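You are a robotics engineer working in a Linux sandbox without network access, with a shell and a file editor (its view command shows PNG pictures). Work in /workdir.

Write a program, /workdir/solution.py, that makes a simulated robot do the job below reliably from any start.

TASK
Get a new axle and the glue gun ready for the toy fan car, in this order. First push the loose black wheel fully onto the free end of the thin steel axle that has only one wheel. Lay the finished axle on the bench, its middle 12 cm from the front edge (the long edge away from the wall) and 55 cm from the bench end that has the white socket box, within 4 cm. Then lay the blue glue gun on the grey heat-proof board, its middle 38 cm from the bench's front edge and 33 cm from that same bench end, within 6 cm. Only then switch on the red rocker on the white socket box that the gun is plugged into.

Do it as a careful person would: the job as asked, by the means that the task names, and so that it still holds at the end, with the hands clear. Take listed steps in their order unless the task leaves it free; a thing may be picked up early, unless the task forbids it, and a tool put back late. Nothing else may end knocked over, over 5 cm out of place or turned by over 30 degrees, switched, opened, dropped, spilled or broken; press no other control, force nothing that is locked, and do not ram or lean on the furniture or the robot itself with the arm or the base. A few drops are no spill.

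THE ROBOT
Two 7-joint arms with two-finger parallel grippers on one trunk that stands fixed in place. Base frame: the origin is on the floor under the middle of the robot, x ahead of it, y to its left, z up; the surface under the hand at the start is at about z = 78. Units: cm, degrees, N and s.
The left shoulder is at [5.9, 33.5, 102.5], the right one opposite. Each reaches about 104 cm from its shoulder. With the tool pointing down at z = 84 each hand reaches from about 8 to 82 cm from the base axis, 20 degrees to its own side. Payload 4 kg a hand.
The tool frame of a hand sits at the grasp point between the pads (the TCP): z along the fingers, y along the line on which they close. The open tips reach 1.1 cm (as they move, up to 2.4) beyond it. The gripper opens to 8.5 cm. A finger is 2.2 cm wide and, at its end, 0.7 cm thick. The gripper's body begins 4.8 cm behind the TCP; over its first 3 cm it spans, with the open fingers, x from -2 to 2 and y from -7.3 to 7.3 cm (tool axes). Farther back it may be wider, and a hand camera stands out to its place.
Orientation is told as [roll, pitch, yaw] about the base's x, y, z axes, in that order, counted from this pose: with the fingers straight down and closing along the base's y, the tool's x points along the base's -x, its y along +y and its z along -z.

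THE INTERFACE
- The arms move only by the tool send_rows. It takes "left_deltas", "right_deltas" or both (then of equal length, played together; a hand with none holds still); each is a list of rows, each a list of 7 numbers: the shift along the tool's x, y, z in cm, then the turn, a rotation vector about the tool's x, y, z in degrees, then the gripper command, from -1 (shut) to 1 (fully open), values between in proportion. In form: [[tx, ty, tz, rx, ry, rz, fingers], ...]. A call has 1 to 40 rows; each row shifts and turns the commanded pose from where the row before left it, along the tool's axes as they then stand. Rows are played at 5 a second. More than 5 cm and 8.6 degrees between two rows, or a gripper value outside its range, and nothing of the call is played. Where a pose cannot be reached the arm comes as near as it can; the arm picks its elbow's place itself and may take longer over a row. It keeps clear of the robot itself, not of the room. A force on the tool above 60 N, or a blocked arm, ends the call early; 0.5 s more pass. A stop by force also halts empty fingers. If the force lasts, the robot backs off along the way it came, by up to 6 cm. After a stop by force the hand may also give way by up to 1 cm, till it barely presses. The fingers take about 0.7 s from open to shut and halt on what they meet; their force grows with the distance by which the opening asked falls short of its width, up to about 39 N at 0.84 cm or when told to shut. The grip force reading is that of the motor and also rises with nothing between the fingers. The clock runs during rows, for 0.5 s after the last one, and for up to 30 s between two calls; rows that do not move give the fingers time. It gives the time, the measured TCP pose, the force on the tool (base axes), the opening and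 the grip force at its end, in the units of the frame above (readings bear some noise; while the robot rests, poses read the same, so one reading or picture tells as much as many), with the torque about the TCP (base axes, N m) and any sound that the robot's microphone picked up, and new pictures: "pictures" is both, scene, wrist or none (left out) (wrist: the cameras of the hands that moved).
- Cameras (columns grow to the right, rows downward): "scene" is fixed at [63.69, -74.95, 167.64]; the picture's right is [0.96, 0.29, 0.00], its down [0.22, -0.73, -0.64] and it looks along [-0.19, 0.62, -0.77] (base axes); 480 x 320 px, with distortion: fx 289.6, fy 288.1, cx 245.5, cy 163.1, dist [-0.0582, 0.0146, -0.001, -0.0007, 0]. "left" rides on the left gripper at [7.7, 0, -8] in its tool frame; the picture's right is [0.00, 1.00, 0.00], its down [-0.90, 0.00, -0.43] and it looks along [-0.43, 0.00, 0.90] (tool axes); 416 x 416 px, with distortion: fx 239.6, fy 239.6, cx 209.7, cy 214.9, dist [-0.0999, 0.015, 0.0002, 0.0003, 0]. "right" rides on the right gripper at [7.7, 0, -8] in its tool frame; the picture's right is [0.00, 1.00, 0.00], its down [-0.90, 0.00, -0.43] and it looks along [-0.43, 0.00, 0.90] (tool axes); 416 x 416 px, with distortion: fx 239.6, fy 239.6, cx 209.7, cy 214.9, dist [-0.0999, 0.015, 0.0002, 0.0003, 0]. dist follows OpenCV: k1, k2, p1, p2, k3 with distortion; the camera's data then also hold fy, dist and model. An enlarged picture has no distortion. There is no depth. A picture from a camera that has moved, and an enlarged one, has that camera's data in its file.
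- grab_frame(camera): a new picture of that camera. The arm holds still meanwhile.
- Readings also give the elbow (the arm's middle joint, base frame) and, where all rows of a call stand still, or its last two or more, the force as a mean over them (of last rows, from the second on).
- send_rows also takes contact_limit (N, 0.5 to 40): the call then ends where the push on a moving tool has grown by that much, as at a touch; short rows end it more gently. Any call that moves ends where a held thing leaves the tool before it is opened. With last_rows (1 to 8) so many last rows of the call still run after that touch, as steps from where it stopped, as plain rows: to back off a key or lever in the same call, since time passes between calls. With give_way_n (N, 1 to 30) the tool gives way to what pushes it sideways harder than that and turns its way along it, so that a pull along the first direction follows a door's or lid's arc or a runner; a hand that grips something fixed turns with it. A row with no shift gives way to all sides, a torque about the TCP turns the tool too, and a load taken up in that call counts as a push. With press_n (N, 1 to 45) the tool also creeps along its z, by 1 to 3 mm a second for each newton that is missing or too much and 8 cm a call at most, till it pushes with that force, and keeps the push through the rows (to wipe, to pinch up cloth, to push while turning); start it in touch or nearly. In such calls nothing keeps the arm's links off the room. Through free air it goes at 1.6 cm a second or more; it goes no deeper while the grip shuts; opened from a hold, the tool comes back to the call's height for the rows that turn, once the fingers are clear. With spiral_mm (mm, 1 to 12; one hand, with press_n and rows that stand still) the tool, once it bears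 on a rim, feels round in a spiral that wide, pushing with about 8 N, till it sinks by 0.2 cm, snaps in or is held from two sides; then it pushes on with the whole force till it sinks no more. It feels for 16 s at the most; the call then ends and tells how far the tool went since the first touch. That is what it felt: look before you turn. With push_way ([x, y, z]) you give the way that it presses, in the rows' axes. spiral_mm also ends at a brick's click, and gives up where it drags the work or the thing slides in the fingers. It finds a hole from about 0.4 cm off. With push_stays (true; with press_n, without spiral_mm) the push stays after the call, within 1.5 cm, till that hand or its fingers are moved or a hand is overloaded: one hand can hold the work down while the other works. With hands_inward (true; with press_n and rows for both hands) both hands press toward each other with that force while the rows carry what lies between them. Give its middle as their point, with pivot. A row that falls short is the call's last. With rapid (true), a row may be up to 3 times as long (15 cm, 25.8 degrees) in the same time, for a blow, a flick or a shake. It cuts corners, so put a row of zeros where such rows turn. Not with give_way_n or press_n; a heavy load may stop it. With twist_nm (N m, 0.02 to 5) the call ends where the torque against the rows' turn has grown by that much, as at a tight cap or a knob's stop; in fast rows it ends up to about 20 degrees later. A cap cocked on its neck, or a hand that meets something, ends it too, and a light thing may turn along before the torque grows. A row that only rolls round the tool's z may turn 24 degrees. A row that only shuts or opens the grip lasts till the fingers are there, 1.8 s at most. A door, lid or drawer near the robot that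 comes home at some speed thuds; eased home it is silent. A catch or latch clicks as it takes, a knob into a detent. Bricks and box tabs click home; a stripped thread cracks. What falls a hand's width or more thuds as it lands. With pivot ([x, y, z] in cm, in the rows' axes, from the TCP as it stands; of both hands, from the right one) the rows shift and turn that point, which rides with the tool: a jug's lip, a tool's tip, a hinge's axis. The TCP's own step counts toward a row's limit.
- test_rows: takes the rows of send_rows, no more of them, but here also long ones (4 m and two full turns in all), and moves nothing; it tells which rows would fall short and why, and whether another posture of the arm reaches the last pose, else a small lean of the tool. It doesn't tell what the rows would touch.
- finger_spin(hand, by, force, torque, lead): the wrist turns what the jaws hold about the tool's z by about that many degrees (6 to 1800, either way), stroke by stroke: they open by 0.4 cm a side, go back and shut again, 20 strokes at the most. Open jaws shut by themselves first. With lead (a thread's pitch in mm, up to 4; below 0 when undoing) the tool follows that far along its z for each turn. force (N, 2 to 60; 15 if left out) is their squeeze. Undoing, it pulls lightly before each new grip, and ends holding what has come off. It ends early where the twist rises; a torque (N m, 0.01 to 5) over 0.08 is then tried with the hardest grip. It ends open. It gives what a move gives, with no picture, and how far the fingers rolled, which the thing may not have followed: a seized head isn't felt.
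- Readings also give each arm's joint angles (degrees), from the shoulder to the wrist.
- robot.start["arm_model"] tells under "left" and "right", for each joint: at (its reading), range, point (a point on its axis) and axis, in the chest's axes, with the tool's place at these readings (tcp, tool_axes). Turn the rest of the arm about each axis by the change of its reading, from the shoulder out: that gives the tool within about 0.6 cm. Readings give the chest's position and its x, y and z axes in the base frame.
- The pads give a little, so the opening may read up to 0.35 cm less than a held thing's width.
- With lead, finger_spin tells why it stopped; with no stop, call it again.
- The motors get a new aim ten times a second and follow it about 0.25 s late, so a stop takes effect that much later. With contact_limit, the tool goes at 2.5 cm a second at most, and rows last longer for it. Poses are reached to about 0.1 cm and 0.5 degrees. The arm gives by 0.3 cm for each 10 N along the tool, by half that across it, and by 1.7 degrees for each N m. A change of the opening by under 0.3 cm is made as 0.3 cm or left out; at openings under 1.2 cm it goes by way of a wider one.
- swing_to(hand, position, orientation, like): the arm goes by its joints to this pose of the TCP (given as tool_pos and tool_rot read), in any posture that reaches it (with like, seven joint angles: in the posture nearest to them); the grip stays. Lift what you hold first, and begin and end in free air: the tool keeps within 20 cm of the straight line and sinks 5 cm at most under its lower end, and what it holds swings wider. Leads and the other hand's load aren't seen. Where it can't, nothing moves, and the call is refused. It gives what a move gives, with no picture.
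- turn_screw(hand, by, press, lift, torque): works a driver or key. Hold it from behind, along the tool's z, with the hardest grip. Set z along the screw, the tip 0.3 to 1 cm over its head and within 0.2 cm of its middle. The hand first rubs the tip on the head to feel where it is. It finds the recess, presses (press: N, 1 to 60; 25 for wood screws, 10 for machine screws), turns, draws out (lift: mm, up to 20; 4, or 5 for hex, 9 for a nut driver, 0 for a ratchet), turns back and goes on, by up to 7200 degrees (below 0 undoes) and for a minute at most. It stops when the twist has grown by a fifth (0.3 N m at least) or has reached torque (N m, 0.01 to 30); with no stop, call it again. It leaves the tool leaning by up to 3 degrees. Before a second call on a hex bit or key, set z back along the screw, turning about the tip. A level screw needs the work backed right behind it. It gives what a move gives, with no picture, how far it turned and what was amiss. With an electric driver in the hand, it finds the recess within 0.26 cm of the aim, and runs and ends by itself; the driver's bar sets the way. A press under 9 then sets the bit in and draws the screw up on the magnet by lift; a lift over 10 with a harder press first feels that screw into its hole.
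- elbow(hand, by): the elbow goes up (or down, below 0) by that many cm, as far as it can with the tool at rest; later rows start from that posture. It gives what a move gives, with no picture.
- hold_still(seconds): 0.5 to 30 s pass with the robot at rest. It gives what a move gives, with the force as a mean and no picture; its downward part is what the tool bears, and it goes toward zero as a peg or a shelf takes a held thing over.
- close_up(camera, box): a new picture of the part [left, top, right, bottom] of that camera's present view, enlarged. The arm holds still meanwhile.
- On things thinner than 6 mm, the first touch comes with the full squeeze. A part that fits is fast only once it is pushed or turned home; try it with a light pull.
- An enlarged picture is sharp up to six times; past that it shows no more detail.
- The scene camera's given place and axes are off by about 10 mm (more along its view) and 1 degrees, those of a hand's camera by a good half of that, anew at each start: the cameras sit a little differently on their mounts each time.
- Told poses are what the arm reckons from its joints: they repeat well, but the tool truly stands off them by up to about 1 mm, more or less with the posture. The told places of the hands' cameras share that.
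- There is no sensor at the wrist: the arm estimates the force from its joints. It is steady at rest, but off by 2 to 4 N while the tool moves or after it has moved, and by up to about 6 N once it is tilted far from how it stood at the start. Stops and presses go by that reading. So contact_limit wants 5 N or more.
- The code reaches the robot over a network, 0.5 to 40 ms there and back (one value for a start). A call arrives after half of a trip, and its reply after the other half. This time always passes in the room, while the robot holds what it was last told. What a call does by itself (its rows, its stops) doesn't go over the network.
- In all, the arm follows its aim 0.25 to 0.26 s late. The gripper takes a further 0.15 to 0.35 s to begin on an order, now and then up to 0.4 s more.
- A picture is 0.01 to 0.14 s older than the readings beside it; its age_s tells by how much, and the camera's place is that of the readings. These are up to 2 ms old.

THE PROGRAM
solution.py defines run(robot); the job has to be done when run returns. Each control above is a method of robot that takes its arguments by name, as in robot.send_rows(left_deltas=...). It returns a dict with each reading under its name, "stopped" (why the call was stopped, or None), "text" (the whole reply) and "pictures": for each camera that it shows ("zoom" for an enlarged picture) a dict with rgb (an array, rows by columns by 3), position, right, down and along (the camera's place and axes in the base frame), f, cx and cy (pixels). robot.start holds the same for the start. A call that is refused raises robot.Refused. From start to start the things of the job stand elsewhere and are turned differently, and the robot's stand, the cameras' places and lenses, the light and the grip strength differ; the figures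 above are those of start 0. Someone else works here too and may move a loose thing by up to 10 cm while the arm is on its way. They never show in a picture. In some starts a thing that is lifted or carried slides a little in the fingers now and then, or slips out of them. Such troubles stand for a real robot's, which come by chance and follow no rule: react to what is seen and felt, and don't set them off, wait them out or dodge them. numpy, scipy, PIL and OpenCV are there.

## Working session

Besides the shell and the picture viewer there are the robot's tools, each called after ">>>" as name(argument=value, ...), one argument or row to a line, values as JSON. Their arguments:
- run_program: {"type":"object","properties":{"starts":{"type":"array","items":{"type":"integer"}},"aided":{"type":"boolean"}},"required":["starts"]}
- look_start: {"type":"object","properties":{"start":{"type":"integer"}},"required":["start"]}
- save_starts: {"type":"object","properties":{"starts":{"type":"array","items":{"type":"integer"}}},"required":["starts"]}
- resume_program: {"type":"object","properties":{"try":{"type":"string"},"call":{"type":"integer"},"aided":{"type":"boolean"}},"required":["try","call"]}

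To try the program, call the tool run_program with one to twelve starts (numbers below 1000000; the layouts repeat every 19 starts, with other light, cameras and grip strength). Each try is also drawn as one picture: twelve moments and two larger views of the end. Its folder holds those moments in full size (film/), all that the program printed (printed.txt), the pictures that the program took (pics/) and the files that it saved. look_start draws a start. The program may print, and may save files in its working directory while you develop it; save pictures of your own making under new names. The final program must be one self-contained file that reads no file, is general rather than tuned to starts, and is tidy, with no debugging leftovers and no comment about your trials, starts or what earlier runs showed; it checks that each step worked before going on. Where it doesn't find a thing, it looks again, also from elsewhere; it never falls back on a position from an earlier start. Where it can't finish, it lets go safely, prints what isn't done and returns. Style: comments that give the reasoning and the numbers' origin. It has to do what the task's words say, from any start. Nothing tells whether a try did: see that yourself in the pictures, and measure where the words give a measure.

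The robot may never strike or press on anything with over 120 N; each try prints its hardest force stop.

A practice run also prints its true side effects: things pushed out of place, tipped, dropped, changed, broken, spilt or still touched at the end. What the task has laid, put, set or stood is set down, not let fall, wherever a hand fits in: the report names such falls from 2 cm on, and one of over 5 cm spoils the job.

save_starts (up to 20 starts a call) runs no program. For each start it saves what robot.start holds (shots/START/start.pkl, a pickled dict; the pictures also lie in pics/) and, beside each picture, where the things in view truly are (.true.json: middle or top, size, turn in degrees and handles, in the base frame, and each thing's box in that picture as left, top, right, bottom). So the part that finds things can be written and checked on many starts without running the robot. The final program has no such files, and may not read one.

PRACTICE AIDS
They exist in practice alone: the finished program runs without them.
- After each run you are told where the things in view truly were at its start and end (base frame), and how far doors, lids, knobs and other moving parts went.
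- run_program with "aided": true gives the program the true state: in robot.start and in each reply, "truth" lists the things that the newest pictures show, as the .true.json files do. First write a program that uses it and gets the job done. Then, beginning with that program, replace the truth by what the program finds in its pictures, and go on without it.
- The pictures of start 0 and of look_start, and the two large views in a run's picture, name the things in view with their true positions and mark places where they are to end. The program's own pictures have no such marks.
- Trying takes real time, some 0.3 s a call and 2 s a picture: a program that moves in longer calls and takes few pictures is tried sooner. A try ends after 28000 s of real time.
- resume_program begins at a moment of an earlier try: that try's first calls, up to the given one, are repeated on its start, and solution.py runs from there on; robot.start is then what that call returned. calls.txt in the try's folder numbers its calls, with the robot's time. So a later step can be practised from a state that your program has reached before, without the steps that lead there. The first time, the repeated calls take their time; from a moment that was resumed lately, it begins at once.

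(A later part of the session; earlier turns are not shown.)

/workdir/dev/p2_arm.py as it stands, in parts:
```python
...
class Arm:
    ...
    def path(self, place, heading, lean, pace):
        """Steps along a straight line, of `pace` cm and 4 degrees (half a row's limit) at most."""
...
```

View /tmp/end026.png

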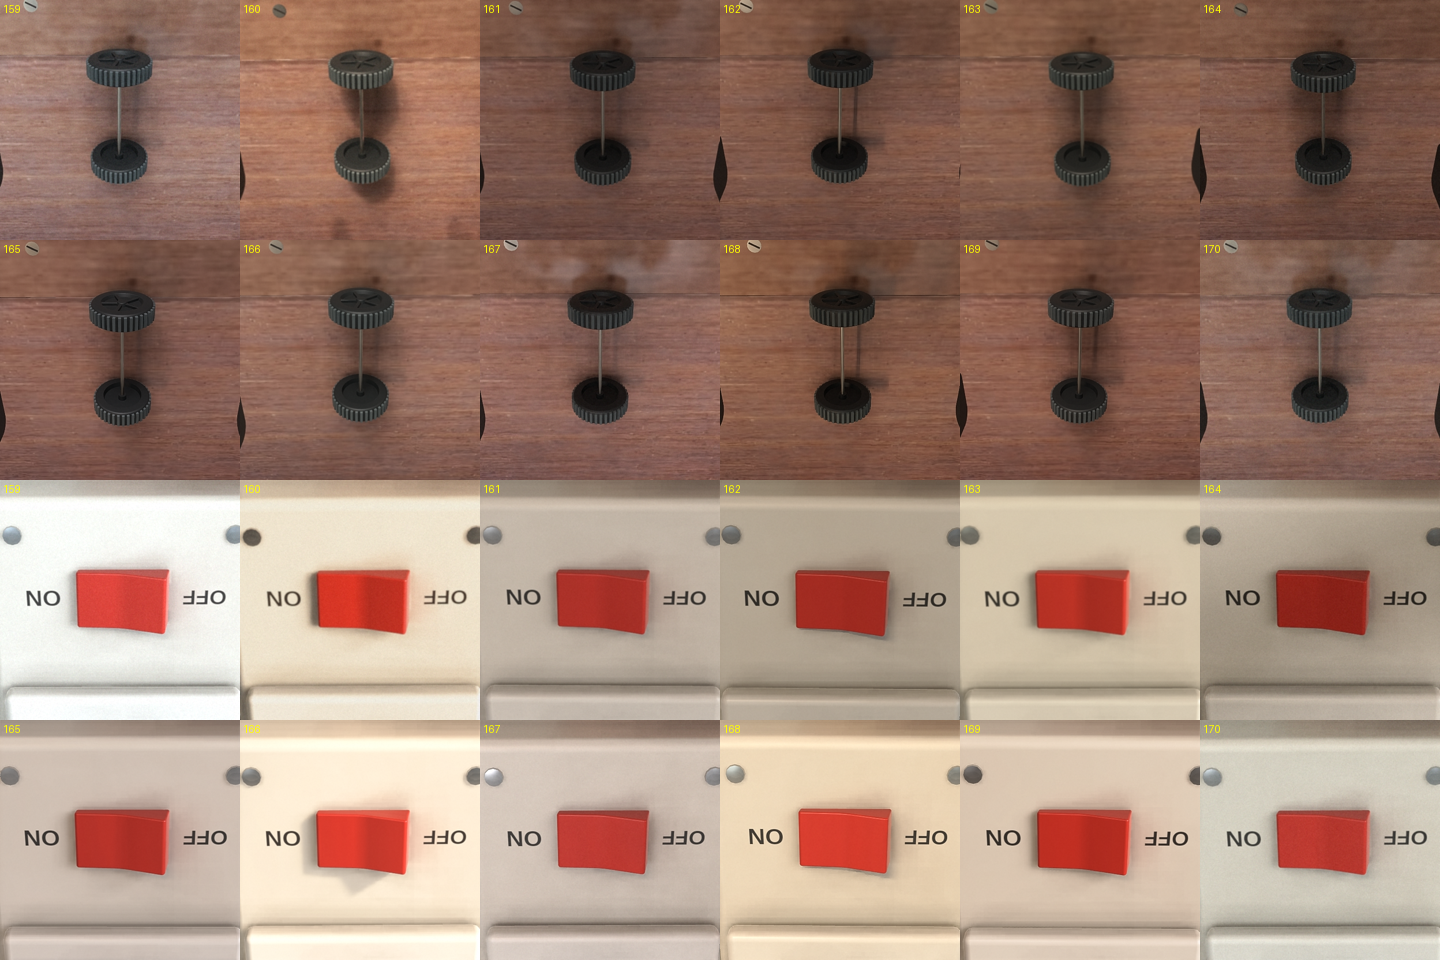

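>>> run_program(
  starts=[171,172,173,174,175,176,177,4242,65537,123456,700001,999983],
)

```text
start 171: the program ran to its end; ended at 309 s after 142 calls; force stops 0; side effects: none; picture: runs/027_start171/film.png
truly, at the start (base frame, cm): big wheel set middle [34.8, 5.0, 79.8], turned -90.0 degrees; bench front strip top [34.0, -35.0, 78.0], turned -90.0 degrees; hot glue gun middle [75.0, -30.2, 79.3], turned -39.0 degrees; grey heat-proof board top [59.0, 7.0, 78.0], turned -90.0 degrees; red socket switch middle [64.4, 25.0, 81.3], turned to -11.0 degrees (shut -11.0, open 11.0); big pull-off wheel middle [29.0, -7.0, 78.5], turned -90.0 degrees; wired switch rocker middle [57.6, -28.0, 79.3], turned to -12.0 degrees (shut -12.0, open 12.0); wired rocker switch middle [57.7, -28.2, 78.7], turned -151.0 degrees; black and grey motor wire middle [57.8, -34.9, 82.8]; battery clip middle [55.3, -35.1, 80.6], turned -139.0 degrees; red motor wire middle [58.7, -33.3, 81.0]; front car wheels middle [55.4, -36.3, 79.4], turned to -0.1 degrees (shut 0.0, open 360.0); fan car middle [57.4, -38.3, 82.0], turned -139.0 degrees; loaded glue stick middle [65.5, -30.0, 79.4], slid to 0.0 (shut 0.0, open 7.4); rear car wheels middle [58.4, -38.9, 79.8], turned to -0.1 degrees (shut 0.0, open 360.0); pink car propeller middle [61.0, -40.9, 83.1], turned to -0.0 degrees (shut 0.0, open 360.0)
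truly, at the end (base frame, cm): big wheel set middle [32.7, -14.5, 79.8], turned -179.0 degrees; bench front strip top [34.0, -35.0, 78.0], turned -90.0 degrees; hot glue gun middle [58.9, 7.2, 79.3], turned -41.0 degrees; grey heat-proof board top [59.0, 7.0, 78.0], turned -90.0 degrees; red socket switch middle [64.4, 25.0, 81.3], turned to 10.9 degrees (shut -11.0, open 11.0); lolly stick offcut middle [52.2, 33.0, 78.2], turned -70.0 degrees; offcut tin middle [53.5, 31.0, 79.4], turned -84.0 degrees; lolly stick middle [35.0, -55.0, 78.1], turned -90.0 degrees; lolly stick offcut middle [54.5, 29.5, 78.2], turned -120.0 degrees; lolly stick offcut middle [55.0, 32.5, 78.2], turned -85.0 degrees; lolly stick middle [40.0, -55.0, 78.1], turned -90.0 degrees; black and grey motor wire middle [57.8, -34.9, 82.8]; battery clip middle [55.3, -35.1, 80.6], turned -139.0 degrees; fan car middle [57.4, -38.3, 82.0], turned -139.0 degrees; lolly stick offcut middle [52.5, 18.0, 78.1], turned -40.0 degrees; big pull-off wheel middle [32.8, -17.9, 79.8], turned -179.0 degrees
truly, parts that move: red socket switch turns from -11 (shut) to 11 (open) degrees: -11 at the start, -11 to 10.9 on the way, 10.9 at the end; wired switch rocker turns from -12 (shut) to 12 (open) degrees: -12 at the start, -12 to -12 on the way, -12 at the end; front car wheels turns from 0 (shut) to 360 (open) degrees: -0.1 at the start, -0.1 to -0.1 on the way, -0.1 at the end; loaded glue stick slides from 0 (shut) to 74 (open) mm: 0 at the start, 0 to 0 on the way, 0 at the end; rear car wheels turns from 0 (shut) to 360 (open) degrees: -0.1 at the start, -0.1 to -0.1 on the way, -0.1 at the end; pink car propeller turns from 0 (shut) to 360 (open) degrees: -0 at the start, -0 to -0 on the way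, -0 at the end; glue gun trigger turns from 0 (shut) to 26 (open) degrees: -0 at the start, -0 to -0 on the way, -0 at the end; glue gun wire stand turns from -18 (shut) to 50 (open) degrees: 0 at the start, 0 to 0.1 on the way, 0.1 at the end

start 172: the program ran to its end; ended at 316 s after 148 calls; force stops 0; side effects: none; picture: runs/027_start172/film.png
truly, at the start (base frame, cm): big wheel set middle [34.8, 5.0, 79.8], turned -90.0 degrees; bench front strip top [34.0, -35.0, 78.0], turned -90.0 degrees; hot glue gun middle [78.1, -25.7, 79.3], turned 91.0 degrees; grey heat-proof board top [59.0, 7.0, 78.0], turned -90.0 degrees; red socket switch middle [64.4, 25.0, 81.3], turned to -11.0 degrees (shut -11.0, open 11.0); lolly stick offcut middle [52.5, 18.0, 78.1], turned -40.0 degrees; offcut tin middle [53.5, 31.0, 79.4], turned -84.0 degrees; lolly stick offcut middle [54.5, 29.4, 78.2], turned -120.0 degrees; lolly stick offcut middle [52.2, 32.9, 78.2], turned -70.0 degrees; lolly stick offcut middle [55.0, 32.4, 78.2], turned -85.0 degrees; wired switch rocker middle [57.6, -28.0, 79.3], turned to -12.0 degrees (shut -12.0, open 12.0); battery clip middle [55.2, -35.1, 80.6], turned -139.0 degrees; big pull-off wheel middle [29.0, -7.0, 78.5], turned -90.0 degrees; wired rocker switch middle [57.7, -28.2, 78.7], turned -151.0 degrees; red motor wire middle [58.7, -33.4, 81.0]; fan car middle [57.4, -38.3, 82.0], turned -139.0 degrees
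truly, at the end (base frame, cm): big wheel set middle [33.2, -14.6, 79.8], turned 180.0 degrees; bench front strip top [34.0, -35.0, 78.0], turned -90.0 degrees; hot glue gun middle [59.2, 7.5, 79.3], turned 91.0 degrees; grey heat-proof board top [59.0, 7.0, 78.0], turned -90.0 degrees; red socket switch middle [64.4, 25.0, 81.3], turned to 10.8 degrees (shut -11.0, open 11.0); lolly stick offcut middle [52.2, 32.9, 78.2], turned -70.0 degrees; offcut tin middle [53.5, 31.0, 79.4], turned -84.0 degrees; lolly stick offcut middle [54.5, 29.4, 78.2], turned -120.0 degrees; lolly stick middle [35.0, -55.0, 78.1], turned -90.0 degrees; lolly stick offcut middle [55.0, 32.4, 78.2], turned -85.0 degrees; lolly stick middle [40.0, -55.0, 78.1], turned -90.0 degrees; black and grey motor wire middle [57.8, -34.9, 82.8]; battery clip middle [55.2, -35.1, 80.6], turned -139.0 degrees; fan car middle [57.4, -38.3, 82.0], turned -139.0 degrees; lolly stick offcut middle [52.5, 18.0, 78.1], turned -40.0 degrees; big pull-off wheel middle [33.2, -18.0, 79.8], turned -1.0 degrees
truly, parts that move: red socket switch turns from -11 (shut) to 11 (open) degrees: -11 at the start, -11 to 10.8 on the way, 10.8 at the end; wired switch rocker turns from -12 (shut) to 12 (open) degrees: -12 at the start, -12 to -12 on the way, -12 at the end; front car wheels turns from 0 (shut) to 360 (open) degrees: -0.1 at the start, -0.1 to -0.1 on the way, -0.1 at the end; pink car propeller turns from 0 (shut) to 360 (open) degrees: -0 at the start, -0 to -0 on the way, -0 at the end; rear car wheels turns from 0 (shut) to 360 (open) degrees: -0.1 at the start, -0.1 to -0.1 on the way, -0.1 at the end; glue gun wire stand turns from -18 (shut) to 50 (open) degrees: 0 at the start, 0 to 0 on the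 way, 0 at the end; glue gun trigger turns from 0 (shut) to 26 (open) degrees: -0 at the start, -0 to -0 on the way, -0 at the end; loaded glue stick slides from 0 (shut) to 74 (open) mm: 0 at the start, 0 to 0 on the way, -0 at the end

start 173: the program ran to its end; ended at 321 s after 152 calls; force stops 0; side effects: none; picture: runs/027_start173/film.png
truly, at the start (base frame, cm): big wheel set middle [34.8, 10.0, 79.8], turned -90.0 degrees; bench front strip top [34.0, -30.0, 78.0], turned -90.0 degrees; hot glue gun middle [77.6, -12.8, 79.3], turned -171.0 degrees; grey heat-proof board top [59.0, 12.0, 78.0], turned -90.0 degrees; red socket switch middle [64.4, 30.0, 81.3], turned to -11.0 degrees (shut -11.0, open 11.0); big pull-off wheel middle [29.0, -2.0, 78.5], turned -90.0 degrees; wired switch rocker middle [57.6, -23.0, 79.3], turned to -12.0 degrees (shut -12.0, open 12.0); wired rocker switch middle [57.7, -23.2, 78.7], turned -151.0 degrees; lolly stick offcut middle [52.5, 23.0, 78.1], turned -40.0 degrees; red motor wire middle [58.7, -28.4, 81.0]; battery clip middle [55.2, -30.1, 80.6], turned -139.0 degrees; offcut tin middle [53.5, 36.0, 79.4], turned -84.0 degrees; lolly stick offcut middle [52.2, 37.9, 78.2], turned -70.0 degrees; lolly stick offcut middle [54.5, 34.4, 78.2], turned -120.0 degrees; fan car middle [57.4, -33.3, 82.0], turned -139.0 degrees; front car wheels middle [55.4, -31.3, 79.4], turned to -0.1 degrees (shut 0.0, open 360.0)
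truly, at the end (base frame, cm): big wheel set middle [32.8, -9.5, 79.8], turned -180.0 degrees; bench front strip top [34.0, -30.0, 78.0], turned -90.0 degrees; hot glue gun middle [59.0, 12.3, 79.3], turned 169.0 degrees; grey heat-proof board top [59.0, 12.0, 78.0], turned -90.0 degrees; red socket switch middle [64.4, 30.0, 81.3], turned to 10.8 degrees (shut -11.0, open 11.0); offcut tin middle [53.5, 36.0, 79.4], turned -84.0 degrees; lolly stick offcut middle [52.2, 37.9, 78.2], turned -70.0 degrees; lolly stick middle [35.0, -50.0, 78.1], turned -90.0 degrees; lolly stick offcut middle [54.5, 34.4, 78.2], turned -120.0 degrees; lolly stick offcut middle [52.5, 23.0, 78.1], turned -40.0 degrees; lolly stick middle [40.0, -50.0, 78.1], turned -90.0 degrees; lolly stick offcut middle [55.0, 37.4, 78.2], turned -85.0 degrees; black and grey motor wire middle [57.8, -29.9, 82.8]; battery clip middle [55.2, -30.1, 80.6], turned -139.0 degrees; fan car middle [57.4, -33.3, 82.0], turned -139.0 degrees; big pull-off wheel middle [32.8, -12.9, 79.8], turned -9.0 degrees
truly, parts that move: red socket switch turns from -11 (shut) to 11 (open) degrees: -11 at the start, -11 to 10.8 on the way, 10.8 at the end; wired switch rocker turns from -12 (shut) to 12 (open) degrees: -12 at the start, -12 to -12 on the way, -12 at the end; front car wheels turns from 0 (shut) to 360 (open) degrees: -0.1 at the start, -0.1 to -0.1 on the way, -0.1 at the end; pink car propeller turns from 0 (shut) to 360 (open) degrees: -0 at the start, -0 to -0 on the way, -0 at the end; rear car wheels turns from 0 (shut) to 360 (open) degrees: -0.1 at the start, -0.1 to -0.1 on the way, -0.1 at the end; glue gun wire stand turns from -18 (shut) to 50 (open) degrees: 0 at the start, 0 to 1.9 on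 the way, 1.9 at the end; glue gun trigger turns from 0 (shut) to 26 (open) degrees: -0 at the start, -0 to -0 on the way, -0 at the end; loaded glue stick slides from 0 (shut) to 74 (open) mm: 0 at the start, 0 to 0 on the way, 0 at the end

start 174: the program ran to its end; ended at 385 s after 192 calls; force stops 0; side effects: none; picture: runs/027_start174/film.png
truly, at the start (base frame, cm): big wheel set middle [39.8, 10.0, 79.8], turned -90.0 degrees; bench front strip top [39.0, -30.0, 78.0], turned -90.0 degrees; hot glue gun middle [77.0, -19.9, 79.3], turned 179.0 degrees; grey heat-proof board top [64.0, 12.0, 78.0], turned -90.0 degrees; red socket switch middle [69.4, 30.0, 81.3], turned to -11.0 degrees (shut -11.0, open 11.0); big pull-off wheel middle [34.0, -2.0, 78.5], turned -90.0 degrees; lolly stick offcut middle [57.5, 23.0, 78.1], turned -40.0 degrees; battery clip middle [60.3, -30.1, 80.6], turned -139.0 degrees; wired switch rocker middle [62.6, -23.0, 79.3], turned to -12.0 degrees (shut -12.0, open 12.0); wired rocker switch middle [62.7, -23.2, 78.7], turned -151.0 degrees; red motor wire middle [63.7, -28.3, 81.0]; offcut tin middle [58.5, 36.0, 79.4], turned -84.0 degrees; lolly stick offcut middle [59.5, 34.5, 78.2], turned -120.0 degrees; front car wheels middle [60.4, -31.3, 79.4], turned to -0.1 degrees (shut 0.0, open 360.0); fan car middle [62.4, -33.3, 82.0], turned -139.0 degrees; lolly stick offcut middle [57.2, 38.0, 78.2], turned -70.0 degrees
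truly, at the end (base frame, cm): big wheel set middle [37.9, -9.5, 79.8], turned -180.0 degrees; bench front strip top [39.0, -30.0, 78.0], turned -90.0 degrees; hot glue gun middle [63.9, 12.2, 79.3], turned 119.0 degrees; grey heat-proof board top [64.0, 12.0, 78.0], turned -90.0 degrees; red socket switch middle [69.4, 30.0, 81.3], turned to 10.9 degrees (shut -11.0, open 11.0); lolly stick middle [40.0, -50.0, 78.1], turned -90.0 degrees; lolly stick middle [45.0, -50.0, 78.1], turned -90.0 degrees; lolly stick offcut middle [57.2, 38.0, 78.2], turned -70.0 degrees; big pull-off wheel middle [37.9, -13.0, 79.8], turned -180.0 degrees; offcut tin middle [58.5, 36.0, 79.4], turned -84.0 degrees; lolly stick offcut middle [57.5, 23.0, 78.1], turned -40.0 degrees; lolly stick offcut middle [59.5, 34.5, 78.2], turned -120.0 degrees; lolly stick offcut middle [60.0, 37.5, 78.2], turned -85.0 degrees; battery clip middle [60.3, -30.1, 80.6], turned -139.0 degrees; black and grey motor wire middle [62.8, -29.9, 82.8]; can motor middle [37.7, -60.0, 79.4], turned -90.0 degrees
truly, parts that move: red socket switch turns from -11 (shut) to 11 (open) degrees: -11 at the start, -11 to 10.9 on the way, 10.9 at the end; wired switch rocker turns from -12 (shut) to 12 (open) degrees: -12 at the start, -12 to -12 on the way, -12 at the end; front car wheels turns from 0 (shut) to 360 (open) degrees: -0.1 at the start, -0.1 to -0.1 on the way, -0.1 at the end; rear car wheels turns from 0 (shut) to 360 (open) degrees: -0.1 at the start, -0.1 to -0.1 on the way, -0.1 at the end; pink car propeller turns from 0 (shut) to 360 (open) degrees: -0 at the start, -0 to -0 on the way, -0 at the end; glue gun wire stand turns from -18 (shut) to 50 (open) degrees: 0 at the start, 0 to 0.5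 on the way, 0.5 at the end; glue gun trigger turns from 0 (shut) to 26 (open) degrees: -0 at the start, -0 to -0 on the way, -0 at the end; loaded glue stick slides from 0 (shut) to 74 (open) mm: 0 at the start, 0 to 0 on the way, 0 at the end

start 175: the program ran to its end; ended at 294 s after 133 calls; force stops 0; side effects: none; picture: runs/027_start175/film.png
truly, at the start (base frame, cm): big wheel set middle [34.8, 0.0, 79.8], turned -90.0 degrees; bench front strip top [34.0, -40.0, 78.0], turned -90.0 degrees; hot glue gun middle [79.4, -25.2, 79.3], turned 154.0 degrees; grey heat-proof board top [59.0, 2.0, 78.0], turned -90.0 degrees; red socket switch middle [64.4, 20.0, 81.3], turned to -11.0 degrees (shut -11.0, open 11.0); big pull-off wheel middle [29.0, -12.0, 78.5], turned -90.0 degrees; wired switch rocker middle [57.6, -33.0, 79.3], turned to -12.0 degrees (shut -12.0, open 12.0); wired rocker switch middle [57.7, -33.2, 78.7], turned -151.0 degrees; black and grey motor wire middle [57.8, -39.9, 82.8]; battery clip middle [55.2, -40.1, 80.6], turned -139.0 degrees; red motor wire middle [58.7, -38.4, 81.0]; front car wheels middle [55.4, -41.3, 79.4], turned to -0.1 degrees (shut 0.0, open 360.0); fan car middle [57.4, -43.3, 82.0], turned -139.0 degrees; rear car wheels middle [58.4, -43.9, 79.8], turned to -0.1 degrees (shut 0.0, open 360.0); pink car propeller middle [61.0, -45.9, 83.1], turned to -0.0 degrees (shut 0.0, open 360.0); lolly stick offcut middle [52.5, 13.0, 78.1], turned -40.0 degrees
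truly, at the end (base frame, cm): big wheel set middle [33.0, -19.6, 79.8], turned -180.0 degrees; bench front strip top [34.0, -40.0, 78.0], turned -90.0 degrees; hot glue gun middle [59.2, 2.2, 79.3], turned 153.0 degrees; grey heat-proof board top [59.0, 2.0, 78.0], turned -90.0 degrees; red socket switch middle [64.4, 20.0, 81.3], turned to 10.8 degrees (shut -11.0, open 11.0); lolly stick offcut middle [52.2, 27.9, 78.2], turned -70.0 degrees; offcut tin middle [53.5, 26.0, 79.4], turned -84.0 degrees; lolly stick middle [35.0, -60.0, 78.1], turned -90.0 degrees; lolly stick offcut middle [55.0, 27.4, 78.2], turned -85.0 degrees; lolly stick middle [40.0, -60.0, 78.1], turned -90.0 degrees; lolly stick offcut middle [54.5, 24.4, 78.2], turned -120.0 degrees; black and grey motor wire middle [57.8, -39.9, 82.8]; battery clip middle [55.2, -40.1, 80.6], turned -139.0 degrees; fan car middle [57.4, -43.3, 82.0], turned -139.0 degrees; big pull-off wheel middle [33.0, -23.0, 79.8], turned -174.0 degrees; front car wheels middle [55.4, -41.3, 79.4], turned to -0.1 degrees (shut 0.0, open 360.0)
truly, parts that move: red socket switch turns from -11 (shut) to 11 (open) degrees: -11 at the start, -11 to 10.8 on the way, 10.8 at the end; wired switch rocker turns from -12 (shut) to 12 (open) degrees: -12 at the start, -12 to -12 on the way, -12 at the end; front car wheels turns from 0 (shut) to 360 (open) degrees: -0.1 at the start, -0.1 to -0.1 on the way, -0.1 at the end; rear car wheels turns from 0 (shut) to 360 (open) degrees: -0.1 at the start, -0.1 to -0.1 on the way, -0.1 at the end; pink car propeller turns from 0 (shut) to 360 (open) degrees: -0 at the start, -0 to -0 on the way, -0 at the end; glue gun wire stand turns from -18 (shut) to 50 (open) degrees: 0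 at the start, -0.1 to 1.6 on the way, 1.6 at the end; glue gun trigger turns from 0 (shut) to 26 (open) degrees: -0 at the start, -0 to -0 on the way, -0 at the end; loaded glue stick slides from 0 (shut) to 74 (open) mm: 0 at the start, 0 to 0 on the way, 0 at the end

start 176: the program ran to its end; ended at 368 s after 190 calls; force stops 0; side effects: none; picture: runs/027_start176/film.png
truly, at the start (base frame, cm): big wheel set middle [34.8, 5.0, 79.8], turned -90.0 degrees; bench front strip top [34.0, -35.0, 78.0], turned -90.0 degrees; hot glue gun middle [67.2, -17.4, 79.3], turned 2.0 degrees; grey heat-proof board top [59.0, 7.0, 78.0], turned -90.0 degrees; red socket switch middle [64.4, 25.0, 81.3], turned to -11.0 degrees (shut -11.0, open 11.0); big pull-off wheel middle [29.0, -7.0, 78.5], turned -90.0 degrees; loaded glue stick middle [60.0, -23.6, 79.4], slid to 0.0 (shut 0.0, open 7.4); wired switch rocker middle [57.6, -28.0, 79.3], turned to -12.0 degrees (shut -12.0, open 12.0); wired rocker switch middle [57.7, -28.2, 78.7], turned -151.0 degrees; glue gun trigger middle [66.0, -19.4, 79.4], turned to -0.0 degrees (shut 0.0, open 26.0); black and grey motor wire middle [57.8, -34.9, 82.8]; red motor wire middle [58.7, -33.4, 81.0]; battery clip middle [55.2, -35.1, 80.6], turned -139.0 degrees; front car wheels middle [55.4, -36.3, 79.4], turned to -0.1 degrees (shut 0.0, open 360.0); fan car middle [57.4, -38.3, 82.0], turned -139.0 degrees; glue gun wire stand middle [71.5, -20.2, 79.4], turned to 0.0 degrees (shut -18.0, open 50.0)
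truly, at the end (base frame, cm): big wheel set middle [32.7, -14.6, 79.8], turned 180.0 degrees; bench front strip top [34.0, -35.0, 78.0], turned -90.0 degrees; hot glue gun middle [58.9, 7.1, 79.4], turned 2.0 degrees; grey heat-proof board top [59.0, 7.0, 78.0], turned -90.0 degrees; red socket switch middle [64.4, 25.0, 81.3], turned to 10.9 degrees (shut -11.0, open 11.0); lolly stick offcut middle [52.2, 32.9, 78.2], turned -70.0 degrees; offcut tin middle [53.5, 31.0, 79.4], turned -84.0 degrees; lolly stick middle [35.0, -55.0, 78.1], turned -90.0 degrees; lolly stick offcut middle [54.5, 29.4, 78.2], turned -120.0 degrees; lolly stick offcut middle [55.0, 32.4, 78.2], turned -85.0 degrees; lolly stick middle [40.0, -55.0, 78.1], turned -90.0 degrees; black and grey motor wire middle [57.8, -34.9, 82.8]; battery clip middle [55.2, -35.1, 80.6], turned -139.0 degrees; fan car middle [57.4, -38.3, 82.0], turned -139.0 degrees; lolly stick offcut middle [52.5, 17.9, 78.1], turned -42.0 degrees; big pull-off wheel middle [32.7, -18.1, 79.8], turned -3.0 degrees
truly, parts that move: red socket switch turns from -11 (shut) to 11 (open) degrees: -11 at the start, -11 to 10.9 on the way, 10.9 at the end; loaded glue stick slides from 0 (shut) to 74 (open) mm: 0 at the start, 0 to 0 on the way, 0 at the end; wired switch rocker turns from -12 (shut) to 12 (open) degrees: -12 at the start, -12 to -12 on the way, -12 at the end; glue gun trigger turns from 0 (shut) to 26 (open) degrees: -0 at the start, -0 to -0 on the way, -0 at the end; front car wheels turns from 0 (shut) to 360 (open) degrees: -0.1 at the start, -0.1 to -0.1 on the way, -0.1 at the end; glue gun wire stand turns from -18 (shut) to 50 (open) degrees: 0 at the start, 0 to 0.1 on the way, 0.1 at the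 end; pink car propeller turns from 0 (shut) to 360 (open) degrees: -0 at the start, -0 to -0 on the way, -0 at the end; rear car wheels turns from 0 (shut) to 360 (open) degrees: -0.1 at the start, -0.1 to -0.1 on the way, -0.1 at the end

start 177: the program ran to its end; ended at 284 s after 131 calls; force stops 0; side effects: none; picture: runs/027_start177/film.png
truly, at the start (base frame, cm): big wheel set middle [39.8, 5.0, 79.8], turned -90.0 degrees; bench front strip top [39.0, -35.0, 78.0], turned -90.0 degrees; hot glue gun middle [83.3, -23.3, 79.3], turned 25.0 degrees; grey heat-proof board top [64.0, 7.0, 78.0], turned -90.0 degrees; red socket switch middle [69.4, 25.0, 81.3], turned to -11.0 degrees (shut -11.0, open 11.0); big pull-off wheel middle [34.0, -7.0, 78.5], turned -90.0 degrees; lolly stick offcut middle [57.5, 18.0, 78.1], turned -40.0 degrees; offcut tin middle [58.5, 31.0, 79.4], turned -84.0 degrees; lolly stick offcut middle [57.2, 32.9, 78.2], turned -70.0 degrees; lolly stick offcut middle [59.5, 29.4, 78.2], turned -120.0 degrees; lolly stick offcut middle [60.0, 32.4, 78.2], turned -85.0 degrees; wired switch rocker middle [62.6, -28.0, 79.3], turned to -12.0 degrees (shut -12.0, open 12.0); wired rocker switch middle [62.7, -28.2, 78.7], turned -151.0 degrees; battery clip middle [60.2, -35.1, 80.6], turned -139.0 degrees; front car wheels middle [60.4, -36.3, 79.4], turned to -0.1 degrees (shut 0.0, open 360.0); fan car middle [62.4, -38.3, 82.0], turned -139.0 degrees
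truly, at the end (base frame, cm): big wheel set middle [38.2, -14.5, 79.8], turned 180.0 degrees; bench front strip top [39.0, -35.0, 78.0], turned -90.0 degrees; hot glue gun middle [64.1, 7.3, 79.4], turned 24.0 degrees; grey heat-proof board top [64.0, 7.0, 78.0], turned -90.0 degrees; red socket switch middle [69.4, 25.0, 81.3], turned to 10.8 degrees (shut -11.0, open 11.0); lolly stick middle [40.0, -55.0, 78.1], turned -90.0 degrees; lolly stick offcut middle [57.2, 32.9, 78.2], turned -70.0 degrees; lolly stick middle [45.0, -55.0, 78.1], turned -90.0 degrees; offcut tin middle [58.5, 31.0, 79.4], turned -84.0 degrees; big pull-off wheel middle [38.2, -18.0, 79.8], turned -1.0 degrees; lolly stick offcut middle [59.5, 29.4, 78.2], turned -120.0 degrees; lolly stick offcut middle [60.0, 32.4, 78.2], turned -85.0 degrees; battery clip middle [60.2, -35.1, 80.6], turned -139.0 degrees; lolly stick offcut middle [57.5, 18.0, 78.1], turned -40.0 degrees; can motor middle [37.7, -65.0, 79.4], turned -90.0 degrees; black and grey motor wire middle [62.8, -34.9, 82.8]
truly, parts that move: red socket switch turns from -11 (shut) to 11 (open) degrees: -11 at the start, -11 to 10.8 on the way, 10.8 at the end; wired switch rocker turns from -12 (shut) to 12 (open) degrees: -12 at the start, -12 to -12 on the way, -12 at the end; front car wheels turns from 0 (shut) to 360 (open) degrees: -0.1 at the start, -0.1 to -0.1 on the way, -0.1 at the end; rear car wheels turns from 0 (shut) to 360 (open) degrees: -0.1 at the start, -0.1 to -0.1 on the way, -0.1 at the end; pink car propeller turns from 0 (shut) to 360 (open) degrees: -0 at the start, -0 to -0 on the way, -0 at the end; glue gun trigger turns from 0 (shut) to 26 (open) degrees: -0 at the start, -0 to -0 on the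 way, -0 at the end; loaded glue stick slides from 0 (shut) to 74 (open) mm: 0 at the start, 0 to 0 on the way, -0 at the end; glue gun wire stand turns from -18 (shut) to 50 (open) degrees: 0 at the start, 0 to 0 on the way, 0 at the end

start 4242: the program ran to its end; ended at 342 s after 169 calls; force stops 0; side effects: none; picture: runs/027_start4242/film.png
truly, at the start (base frame, cm): big wheel set middle [34.8, 5.0, 79.8], turned -90.0 degrees; bench front strip top [34.0, -35.0, 78.0], turned -90.0 degrees; hot glue gun middle [67.2, -17.4, 79.3], turned 2.0 degrees; grey heat-proof board top [59.0, 7.0, 78.0], turned -90.0 degrees; red socket switch middle [64.4, 25.0, 81.3], turned to -11.0 degrees (shut -11.0, open 11.0); big pull-off wheel middle [29.0, -7.0, 78.5], turned -90.0 degrees; loaded glue stick middle [60.0, -23.6, 79.4], slid to 0.0 (shut 0.0, open 7.4); wired switch rocker middle [57.6, -28.0, 79.3], turned to -12.0 degrees (shut -12.0, open 12.0); lolly stick offcut middle [52.5, 18.0, 78.1], turned -40.0 degrees; wired rocker switch middle [57.7, -28.2, 78.7], turned -151.0 degrees; glue gun trigger middle [66.0, -19.4, 79.4], turned to -0.0 degrees (shut 0.0, open 26.0); black and grey motor wire middle [57.8, -34.9, 82.8]; red motor wire middle [58.7, -33.4, 81.0]; battery clip middle [55.2, -35.1, 80.6], turned -139.0 degrees; offcut tin middle [53.5, 31.0, 79.4], turned -84.0 degrees; lolly stick offcut middle [54.5, 29.4, 78.2], turned -120.0 degrees
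truly, at the end (base frame, cm): big wheel set middle [33.0, -14.4, 79.8], turned -180.0 degrees; bench front strip top [34.0, -35.0, 78.0], turned -90.0 degrees; hot glue gun middle [59.0, 7.2, 79.4], turned 1.0 degrees; grey heat-proof board top [59.0, 7.0, 78.0], turned -90.0 degrees; red socket switch middle [64.4, 25.0, 81.3], turned to 10.9 degrees (shut -11.0, open 11.0); lolly stick offcut middle [52.2, 32.9, 78.2], turned -70.0 degrees; offcut tin middle [53.5, 31.0, 79.4], turned -84.0 degrees; lolly stick offcut middle [54.5, 29.4, 78.2], turned -120.0 degrees; lolly stick middle [35.0, -55.0, 78.1], turned -90.0 degrees; lolly stick offcut middle [55.0, 32.4, 78.2], turned -85.0 degrees; lolly stick middle [40.0, -55.0, 78.1], turned -90.0 degrees; black and grey motor wire middle [57.8, -34.9, 82.8]; battery clip middle [55.2, -35.1, 80.6], turned -139.0 degrees; fan car middle [57.4, -38.3, 82.0], turned -139.0 degrees; lolly stick offcut middle [52.5, 17.9, 78.1], turned -42.0 degrees; big pull-off wheel middle [33.0, -17.9, 79.8], turned 0.0 degrees
truly, parts that move: red socket switch turns from -11 (shut) to 11 (open) degrees: -11 at the start, -11 to 10.9 on the way, 10.9 at the end; loaded glue stick slides from 0 (shut) to 74 (open) mm: 0 at the start, 0 to 0 on the way, 0 at the end; wired switch rocker turns from -12 (shut) to 12 (open) degrees: -12 at the start, -12 to -12 on the way, -12 at the end; glue gun trigger turns from 0 (shut) to 26 (open) degrees: -0 at the start, -0 to -0 on the way, -0 at the end; front car wheels turns from 0 (shut) to 360 (open) degrees: -0.1 at the start, -0.1 to -0.1 on the way, -0.1 at the end; pink car propeller turns from 0 (shut) to 360 (open) degrees: -0 at the start, -0 to -0 on the way, -0 at the end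; rear car wheels turns from 0 (shut) to 360 (open) degrees: -0.1 at the start, -0.1 to -0.1 on the way, -0.1 at the end; glue gun wire stand turns from -18 (shut) to 50 (open) degrees: 0 at the start, -0.2 to 0 on the way, -0.2 at the end

start 65537: the program ran to its end; ended at 310 s after 145 calls; force stops 0; side effects: none; picture: runs/027_start65537/film.png
truly, at the start (base frame, cm): big wheel set middle [39.8, 5.0, 79.8], turned -90.0 degrees; bench front strip top [39.0, -35.0, 78.0], turned -90.0 degrees; hot glue gun middle [83.3, -23.3, 79.3], turned 25.0 degrees; grey heat-proof board top [64.0, 7.0, 78.0], turned -90.0 degrees; red socket switch middle [69.4, 25.0, 81.3], turned to -11.0 degrees (shut -11.0, open 11.0); big pull-off wheel middle [34.0, -7.0, 78.5], turned -90.0 degrees; lolly stick offcut middle [57.5, 18.0, 78.1], turned -40.0 degrees; wired switch rocker middle [62.6, -28.0, 79.3], turned to -12.0 degrees (shut -12.0, open 12.0); offcut tin middle [58.5, 31.0, 79.4], turned -84.0 degrees; wired rocker switch middle [62.7, -28.2, 78.7], turned -151.0 degrees; lolly stick offcut middle [59.5, 29.4, 78.2], turned -120.0 degrees; lolly stick offcut middle [57.2, 32.9, 78.2], turned -70.0 degrees; battery clip middle [60.2, -35.1, 80.6], turned -139.0 degrees; red motor wire middle [63.7, -33.4, 81.0]; lolly stick offcut middle [60.0, 32.4, 78.2], turned -85.0 degrees; glue gun cord middle [68.1, -1.5, 78.8]
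truly, at the end (base frame, cm): big wheel set middle [37.9, -14.5, 79.8], turned -180.0 degrees; bench front strip top [39.0, -35.0, 78.0], turned -90.0 degrees; hot glue gun middle [63.8, 7.0, 79.4], turned 23.0 degrees; grey heat-proof board top [64.0, 7.0, 78.0], turned -90.0 degrees; red socket switch middle [69.4, 25.0, 81.3], turned to 10.9 degrees (shut -11.0, open 11.0); lolly stick middle [40.0, -55.0, 78.1], turned -90.0 degrees; lolly stick offcut middle [57.2, 32.9, 78.2], turned -70.0 degrees; lolly stick middle [45.0, -55.0, 78.1], turned -90.0 degrees; offcut tin middle [58.5, 31.0, 79.4], turned -84.0 degrees; big pull-off wheel middle [38.0, -17.9, 79.8], turned -179.0 degrees; lolly stick offcut middle [59.5, 29.4, 78.2], turned -120.0 degrees; lolly stick offcut middle [60.0, 32.4, 78.2], turned -85.0 degrees; battery clip middle [60.2, -35.1, 80.6], turned -139.0 degrees; lolly stick offcut middle [57.5, 18.0, 78.1], turned -40.0 degrees; can motor middle [37.7, -65.0, 79.4], turned -90.0 degrees; black and grey motor wire middle [62.8, -34.9, 82.8]
truly, parts that move: red socket switch turns from -11 (shut) to 11 (open) degrees: -11 at the start, -11 to 10.9 on the way, 10.9 at the end; wired switch rocker turns from -12 (shut) to 12 (open) degrees: -12 at the start, -12 to -12 on the way, -12 at the end; front car wheels turns from 0 (shut) to 360 (open) degrees: -0.1 at the start, -0.1 to -0.1 on the way, -0.1 at the end; rear car wheels turns from 0 (shut) to 360 (open) degrees: -0.1 at the start, -0.1 to -0.1 on the way, -0.1 at the end; pink car propeller turns from 0 (shut) to 360 (open) degrees: -0 at the start, -0 to -0 on the way, -0 at the end; glue gun trigger turns from 0 (shut) to 26 (open) degrees: -0 at the start, -0 to -0 on the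 way, -0 at the end; loaded glue stick slides from 0 (shut) to 74 (open) mm: 0 at the start, 0 to 0 on the way, -0 at the end; glue gun wire stand turns from -18 (shut) to 50 (open) degrees: 0 at the start, -0.2 to 0.2 on the way, -0.2 at the end

start 123456: the program ran to its end; ended at 302 s after 134 calls; force stops 0; side effects: none; picture: runs/027_start123456/film.png
truly, at the start (base frame, cm): big wheel set middle [39.8, 5.0, 79.8], turned -90.0 degrees; bench front strip top [39.0, -35.0, 78.0], turned -90.0 degrees; hot glue gun middle [83.1, -21.3, 79.3], turned 114.0 degrees; grey heat-proof board top [64.0, 7.0, 78.0], turned -90.0 degrees; red socket switch middle [69.4, 25.0, 81.3], turned to -11.0 degrees (shut -11.0, open 11.0); lolly stick offcut middle [57.5, 18.0, 78.1], turned -40.0 degrees; big pull-off wheel middle [34.0, -7.0, 78.5], turned -90.0 degrees; offcut tin middle [58.5, 31.0, 79.4], turned -84.0 degrees; lolly stick offcut middle [59.5, 29.4, 78.2], turned -120.0 degrees; lolly stick offcut middle [57.2, 32.9, 78.2], turned -70.0 degrees; lolly stick offcut middle [60.0, 32.4, 78.2], turned -85.0 degrees; glue gun plug middle [77.0, 24.3, 82.4], turned 0.0 degrees
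truly, at the end (base frame, cm): big wheel set middle [37.8, -14.6, 79.8], turned 180.0 degrees; bench front strip top [39.0, -35.0, 78.0], turned -90.0 degrees; hot glue gun middle [63.9, 7.0, 79.3], turned 112.0 degrees; grey heat-proof board top [64.0, 7.0, 78.0], turned -90.0 degrees; red socket switch middle [69.4, 25.0, 81.3], turned to 10.9 degrees (shut -11.0, open 11.0); lolly stick middle [40.0, -55.0, 78.1], turned -90.0 degrees; lolly stick middle [45.0, -55.0, 78.1], turned -90.0 degrees; lolly stick offcut middle [57.2, 32.9, 78.2], turned -70.0 degrees; offcut tin middle [58.5, 31.0, 79.4], turned -84.0 degrees; big pull-off wheel middle [37.8, -18.1, 79.8], turned 180.0 degrees; lolly stick offcut middle [59.5, 29.4, 78.2], turned -120.0 degrees; lolly stick offcut middle [60.0, 32.4, 78.2], turned -85.0 degrees; battery clip middle [60.2, -35.1, 80.6], turned -139.0 degrees; can motor middle [37.7, -65.0, 79.4], turned -90.0 degrees; black and grey motor wire middle [62.8, -34.9, 82.8]; lolly stick offcut middle [57.5, 18.0, 78.1], turned -40.0 degrees
truly, parts that move: red socket switch turns from -11 (shut) to 11 (open) degrees: -11 at the start, -11 to 10.9 on the way, 10.9 at the end; front car wheels turns from 0 (shut) to 360 (open) degrees: -0.1 at the start, -0.1 to -0.1 on the way, -0.1 at the end; wired switch rocker turns from -12 (shut) to 12 (open) degrees: -12 at the start, -12 to -12 on the way, -12 at the end; rear car wheels turns from 0 (shut) to 360 (open) degrees: -0.1 at the start, -0.1 to -0.1 on the way, -0.1 at the end; pink car propeller turns from 0 (shut) to 360 (open) degrees: -0 at the start, -0 to -0 on the way, -0 at the end; glue gun wire stand turns from -18 (shut) to 50 (open) degrees: 0 at the start, 0 to 1.1 on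 the way, 0.7 at the end; glue gun trigger turns from 0 (shut) to 26 (open) degrees: -0 at the start, -0 to -0 on the way, -0 at the end; loaded glue stick slides from 0 (shut) to 74 (open) mm: 0 at the start, 0 to 0 on the way, 0 at the end

start 700001: the program ran to its end; ended at 301 s after 134 calls; force stops 0; side effects: none; picture: runs/027_start700001/film.png
truly, at the start (base frame, cm): big wheel set middle [39.8, 10.0, 79.8], turned -90.0 degrees; bench front strip top [39.0, -30.0, 78.0], turned -90.0 degrees; hot glue gun middle [77.0, -19.9, 79.3], turned 179.0 degrees; grey heat-proof board top [64.0, 12.0, 78.0], turned -90.0 degrees; red socket switch middle [69.4, 30.0, 81.3], turned to -11.0 degrees (shut -11.0, open 11.0); big pull-off wheel middle [34.0, -2.0, 78.5], turned -90.0 degrees; lolly stick offcut middle [57.5, 23.0, 78.1], turned -40.0 degrees; offcut tin middle [58.5, 36.0, 79.4], turned -84.0 degrees; lolly stick offcut middle [57.2, 37.9, 78.2], turned -70.0 degrees; lolly stick offcut middle [59.5, 34.4, 78.2], turned -120.0 degrees; lolly stick offcut middle [60.0, 37.4, 78.2], turned -85.0 degrees
truly, at the end (base frame, cm): big wheel set middle [37.8, -9.4, 79.8], turned -180.0 degrees; bench front strip top [39.0, -30.0, 78.0], turned -90.0 degrees; hot glue gun middle [64.0, 12.2, 79.3], turned 118.0 degrees; grey heat-proof board top [64.0, 12.0, 78.0], turned -90.0 degrees; red socket switch middle [69.4, 30.0, 81.3], turned to 10.9 degrees (shut -11.0, open 11.0); lolly stick middle [40.0, -50.0, 78.1], turned -90.0 degrees; lolly stick middle [45.0, -50.0, 78.1], turned -90.0 degrees; lolly stick offcut middle [57.2, 37.9, 78.2], turned -70.0 degrees; big pull-off wheel middle [37.9, -12.9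, 79.8], turned -179.0 degrees; offcut tin middle [58.5, 36.0, 79.4], turned -84.0 degrees; lolly stick offcut middle [57.5, 23.0, 78.1], turned -40.0 degrees; lolly stick offcut middle [59.5, 34.4, 78.2], turned -120.0 degrees; lolly stick offcut middle [60.0, 37.4, 78.2], turned -85.0 degrees; battery clip middle [60.2, -30.1, 80.6], turned -139.0 degrees; black and grey motor wire middle [62.8, -29.9, 82.8]; can motor middle [37.7, -60.0, 79.4], turned -90.0 degrees
truly, parts that move: red socket switch turns from -11 (shut) to 11 (open) degrees: -11 at the start, -11 to 10.9 on the way, 10.9 at the end; front car wheels turns from 0 (shut) to 360 (open) degrees: -0.1 at the start, -0.1 to -0.1 on the way, -0.1 at the end; rear car wheels turns from 0 (shut) to 360 (open) degrees: -0.1 at the start, -0.1 to -0.1 on the way, -0.1 at the end; pink car propeller turns from 0 (shut) to 360 (open) degrees: -0 at the start, -0 to -0 on the way, -0 at the end; wired switch rocker turns from -12 (shut) to 12 (open) degrees: -12 at the start, -12 to -12 on the way, -12 at the end; glue gun wire stand turns from -18 (shut) to 50 (open) degrees: 0 at the start, 0 to 2.8 on the way, 2.8 at the end; glue gun trigger turns from 0 (shut) to 26 (open) degrees: -0 at the start, -0 to -0 on the way, -0 at the end; loaded glue stick slides from 0 (shut) to 74 (open) mm: 0 at the start, 0 to 0 on the way, 0 at the end

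start 999983: the program ran to its end; ended at 302 s after 138 calls; force stops 0; side effects: none; picture: runs/027_start999983/film.png
truly, at the start (base frame, cm): big wheel set middle [39.8, 5.0, 79.8], turned -90.0 degrees; bench front strip top [39.0, -35.0, 78.0], turned -90.0 degrees; hot glue gun middle [83.1, -21.3, 79.3], turned 114.0 degrees; grey heat-proof board top [64.0, 7.0, 78.0], turned -90.0 degrees; red socket switch middle [69.4, 25.0, 81.3], turned to -11.0 degrees (shut -11.0, open 11.0); big pull-off wheel middle [34.0, -7.0, 78.5], turned -90.0 degrees; lolly stick offcut middle [57.5, 18.0, 78.1], turned -40.0 degrees; wired switch rocker middle [62.6, -28.0, 79.3], turned to -12.0 degrees (shut -12.0, open 12.0); wired rocker switch middle [62.7, -28.2, 78.7], turned -151.0 degrees; battery clip middle [60.3, -35.1, 80.6], turned -139.0 degrees; offcut tin middle [58.5, 31.0, 79.4], turned -84.0 degrees; lolly stick offcut middle [59.5, 29.5, 78.2], turned -120.0 degrees; lolly stick offcut middle [57.2, 33.0, 78.2], turned -70.0 degrees; front car wheels middle [60.4, -36.3, 79.4], turned to -0.1 degrees (shut 0.0, open 360.0); fan car middle [62.4, -38.3, 82.0], turned -139.0 degrees; lolly stick offcut middle [60.0, 32.5, 78.2], turned -85.0 degrees
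truly, at the end (base frame, cm): big wheel set middle [37.8, -14.3, 79.8], turned 180.0 degrees; bench front strip top [39.0, -35.0, 78.0], turned -90.0 degrees; hot glue gun middle [64.0, 7.2, 79.3], turned 113.0 degrees; grey heat-proof board top [64.0, 7.0, 78.0], turned -90.0 degrees; red socket switch middle [69.4, 25.0, 81.3], turned to 10.8 degrees (shut -11.0, open 11.0); lolly stick middle [40.0, -55.0, 78.1], turned -90.0 degrees; lolly stick offcut middle [57.2, 33.0, 78.2], turned -70.0 degrees; lolly stick middle [45.0, -55.0, 78.1], turned -90.0 degrees; offcut tin middle [58.5, 31.0, 79.4], turned -84.0 degrees; big pull-off wheel middle [37.8, -17.8, 79.8], turned 180.0 degrees; lolly stick offcut middle [59.5, 29.5, 78.2], turned -120.0 degrees; lolly stick offcut middle [60.0, 32.5, 78.2], turned -85.0 degrees; lolly stick offcut middle [57.5, 18.0, 78.1], turned -40.0 degrees; battery clip middle [60.3, -35.1, 80.6], turned -139.0 degrees; can motor middle [37.7, -65.0, 79.4], turned -90.0 degrees; black and grey motor wire middle [62.8, -34.9, 82.8]
truly, parts that move: red socket switch turns from -11 (shut) to 11 (open) degrees: -11 at the start, -11 to 10.8 on the way, 10.8 at the end; wired switch rocker turns from -12 (shut) to 12 (open) degrees: -12 at the start, -12 to -12 on the way, -12 at the end; front car wheels turns from 0 (shut) to 360 (open) degrees: -0.1 at the start, -0.1 to -0.1 on the way, -0.1 at the end; rear car wheels turns from 0 (shut) to 360 (open) degrees: -0.1 at the start, -0.1 to -0.1 on the way, -0.1 at the end; pink car propeller turns from 0 (shut) to 360 (open) degrees: -0 at the start, -0 to -0 on the way, -0 at the end; glue gun wire stand turns from -18 (shut) to 50 (open) degrees: 0 at the start, 0 to 0.3 on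 the way, 0.3 at the end; glue gun trigger turns from 0 (shut) to 26 (open) degrees: -0 at the start, -0 to -0 on the way, -0 at the end; loaded glue stick slides from 0 (shut) to 74 (open) mm: 0 at the start, 0 to 0 on the way, 0 at the end
```

```bash
cd /workdir && for d in runs/026_* runs/027_*; do echo "${d#runs/} p=$(wc -c < $d/printed.txt) $(ls $d/pics | grep png | sed -E 's/[0-9]+_//; s/.png//; s/left/L/; s/right/R/; s/zoom/z/; s/scene/S/' | tr -d '\n')"; done; cmp solution.py runs/027_start174/solution.py && echo same
```

```text
026_start159 p=0 LRSLLLLRRRRRzzLzzzzzzRRRRzLzLz
026_start160 p=0 LRSLLLLRRRRRzzLzzzzzzRRRRzLzLz
026_start161 p=0 LRSLLLLRRRRRzzLzzzzzzRRRRzLzLz
026_start162 p=0 LRSLLLLRRRRRzzLzzzzzzRRRRzLzLz
026_start163 p=0 LRSLLLLRRRRRzzLzzzzzzRRRRzLzLz
026_start164 p=0 LRSLLLLRRRRRzzLzzzzzzRRRRRzLzLz
026_start165 p=0 LRSLLLLRRRRRzzLzzzzzzRRRRzLzLz
026_start166 p=0 LRSLLLLRRRRRzzLzzzzzzRRRRzLzLz
026_start167 p=0 LRSLLLLRRRRRzzLzzzzzzRRRRzLzLz
026_start168 p=0 LRSLLLLRRRRRzzLzzzzzzRRRRzLzLz
026_start169 p=0 LRSLLLLRRRRRzzLzzzzzzRRRRzLzLz
026_start170 p=0 LRSLLLLRRRRRzzLzzzzzzRRRRzLzLz
027_start123456 p=0 LRSLLLLRRRRRzzLzzzzzzRRRRzLzLz
027_start171 p=0 LRSLLLLRRRRRzzLzzzzzzRRRRzLzLz
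027_start172 p=0 LRSLLLLRRRRRzzLzzLzzLzzzzzzRRRRzLzLz
027_start173 p=0 LRSLLLLRRRRRzzLzzzzzzRRRRzLzLz
027_start174 p=0 LRSLLLLRRRRRzzLzzzzzzzzzRRRRzLzLz
027_start175 p=0 LRSLLLLRRRRRzzLzzzzzzRRRRzLzLz
027_start176 p=0 LRSLLLLRRRRRzzLzzzzzzzzzRRRRzLzLz
027_start177 p=0 LRSLLLLRRRRRzzLzzzzzzRRRRzLzLz
027_start4242 p=0 LRSLLLLRRRRRzzLzzLzzLzzzzzzRRRRzLzLz
027_start65537 p=0 LRSLLLLRRRRRzzLzzzzzzRRRRRRRzLzLz
027_start700001 p=0 LRSLLLLRRRRRzzLzzzzzzRRRRzLzLz
027_start999983 p=0 LRSLLLLRRRRRzzLzzzzzzRRRRzLzLz
same
```

```bash
cd /workdir && python3 - <<'E'
import glob,os
from PIL import Image, ImageDraw
W=Image.new('RGB',(7*260,2*260))
for r,(d,n) in enumerate((('runs/027_start65537',7),('runs/026_start164',5))):
    z=sorted(p for p in glob.glob(d+'/pics/*right.png'))[-n:]
    for i,p in enumerate(z):
        im=Image.open(p).convert('RGB').resize((260,260))
        ImageDraw.Draw(im).text((3,3),d[9:]+' '+os.path.basename(p),fill=(255,255,0))
        W.paste(im,(i*260,r*260))
W.save('/tmp/gun027.png')
E
grep -n -B3 -A14 'grab_frame' runs/027_start65537/calls.txt | sed -n '/ 19[0-9]\.[0-9] s/,/ 27[0-9]\.[0-9] s/p' | cut -d- -f2- | cut -d: -f2- | tr '\n' ';' | cut -c1-1500
```

```text
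93 190.7 s send_rows;94 194.9 s send_rows;95 195.0 s grab_frame;96 199.4 s send_rows;97 199.4 s grab_frame;98 200.6 s send_rows;99 200.7 s grab_frame;100 202.2 s send_rows;101 205.4 s send_rows;102 206.7 s send_rows;103 208.4 s send_rows;104 209.7 s send_rows;105 211.3 s send_rows;106 213.0 s send_rows;107 217.1 s send_rows;108 217.2 s grab_frame;109 221.7 s send_rows;110 221.7 s grab_frame;111 222.9 s send_rows;112 223.0 s grab_frame;113 224.6 s send_rows;114 227.9 s send_rows;115 229.9 s send_rows;116 231.8 s send_rows;117 234.2 s send_rows;118 236.5 s send_rows;119 240.2 s send_rows;120 241.6 s send_rows;121 243.1 s send_rows;122 244.6 s send_rows;123 248.9 s send_rows;124 249.0 s grab_frame;125 253.2 s send_rows;126 254.2 s send_rows;127 255.5 s send_rows;128 264.0 s send_rows;129 267.3 s send_rows;130 267.4 s close_up;131 277.1 s send_rows;
```

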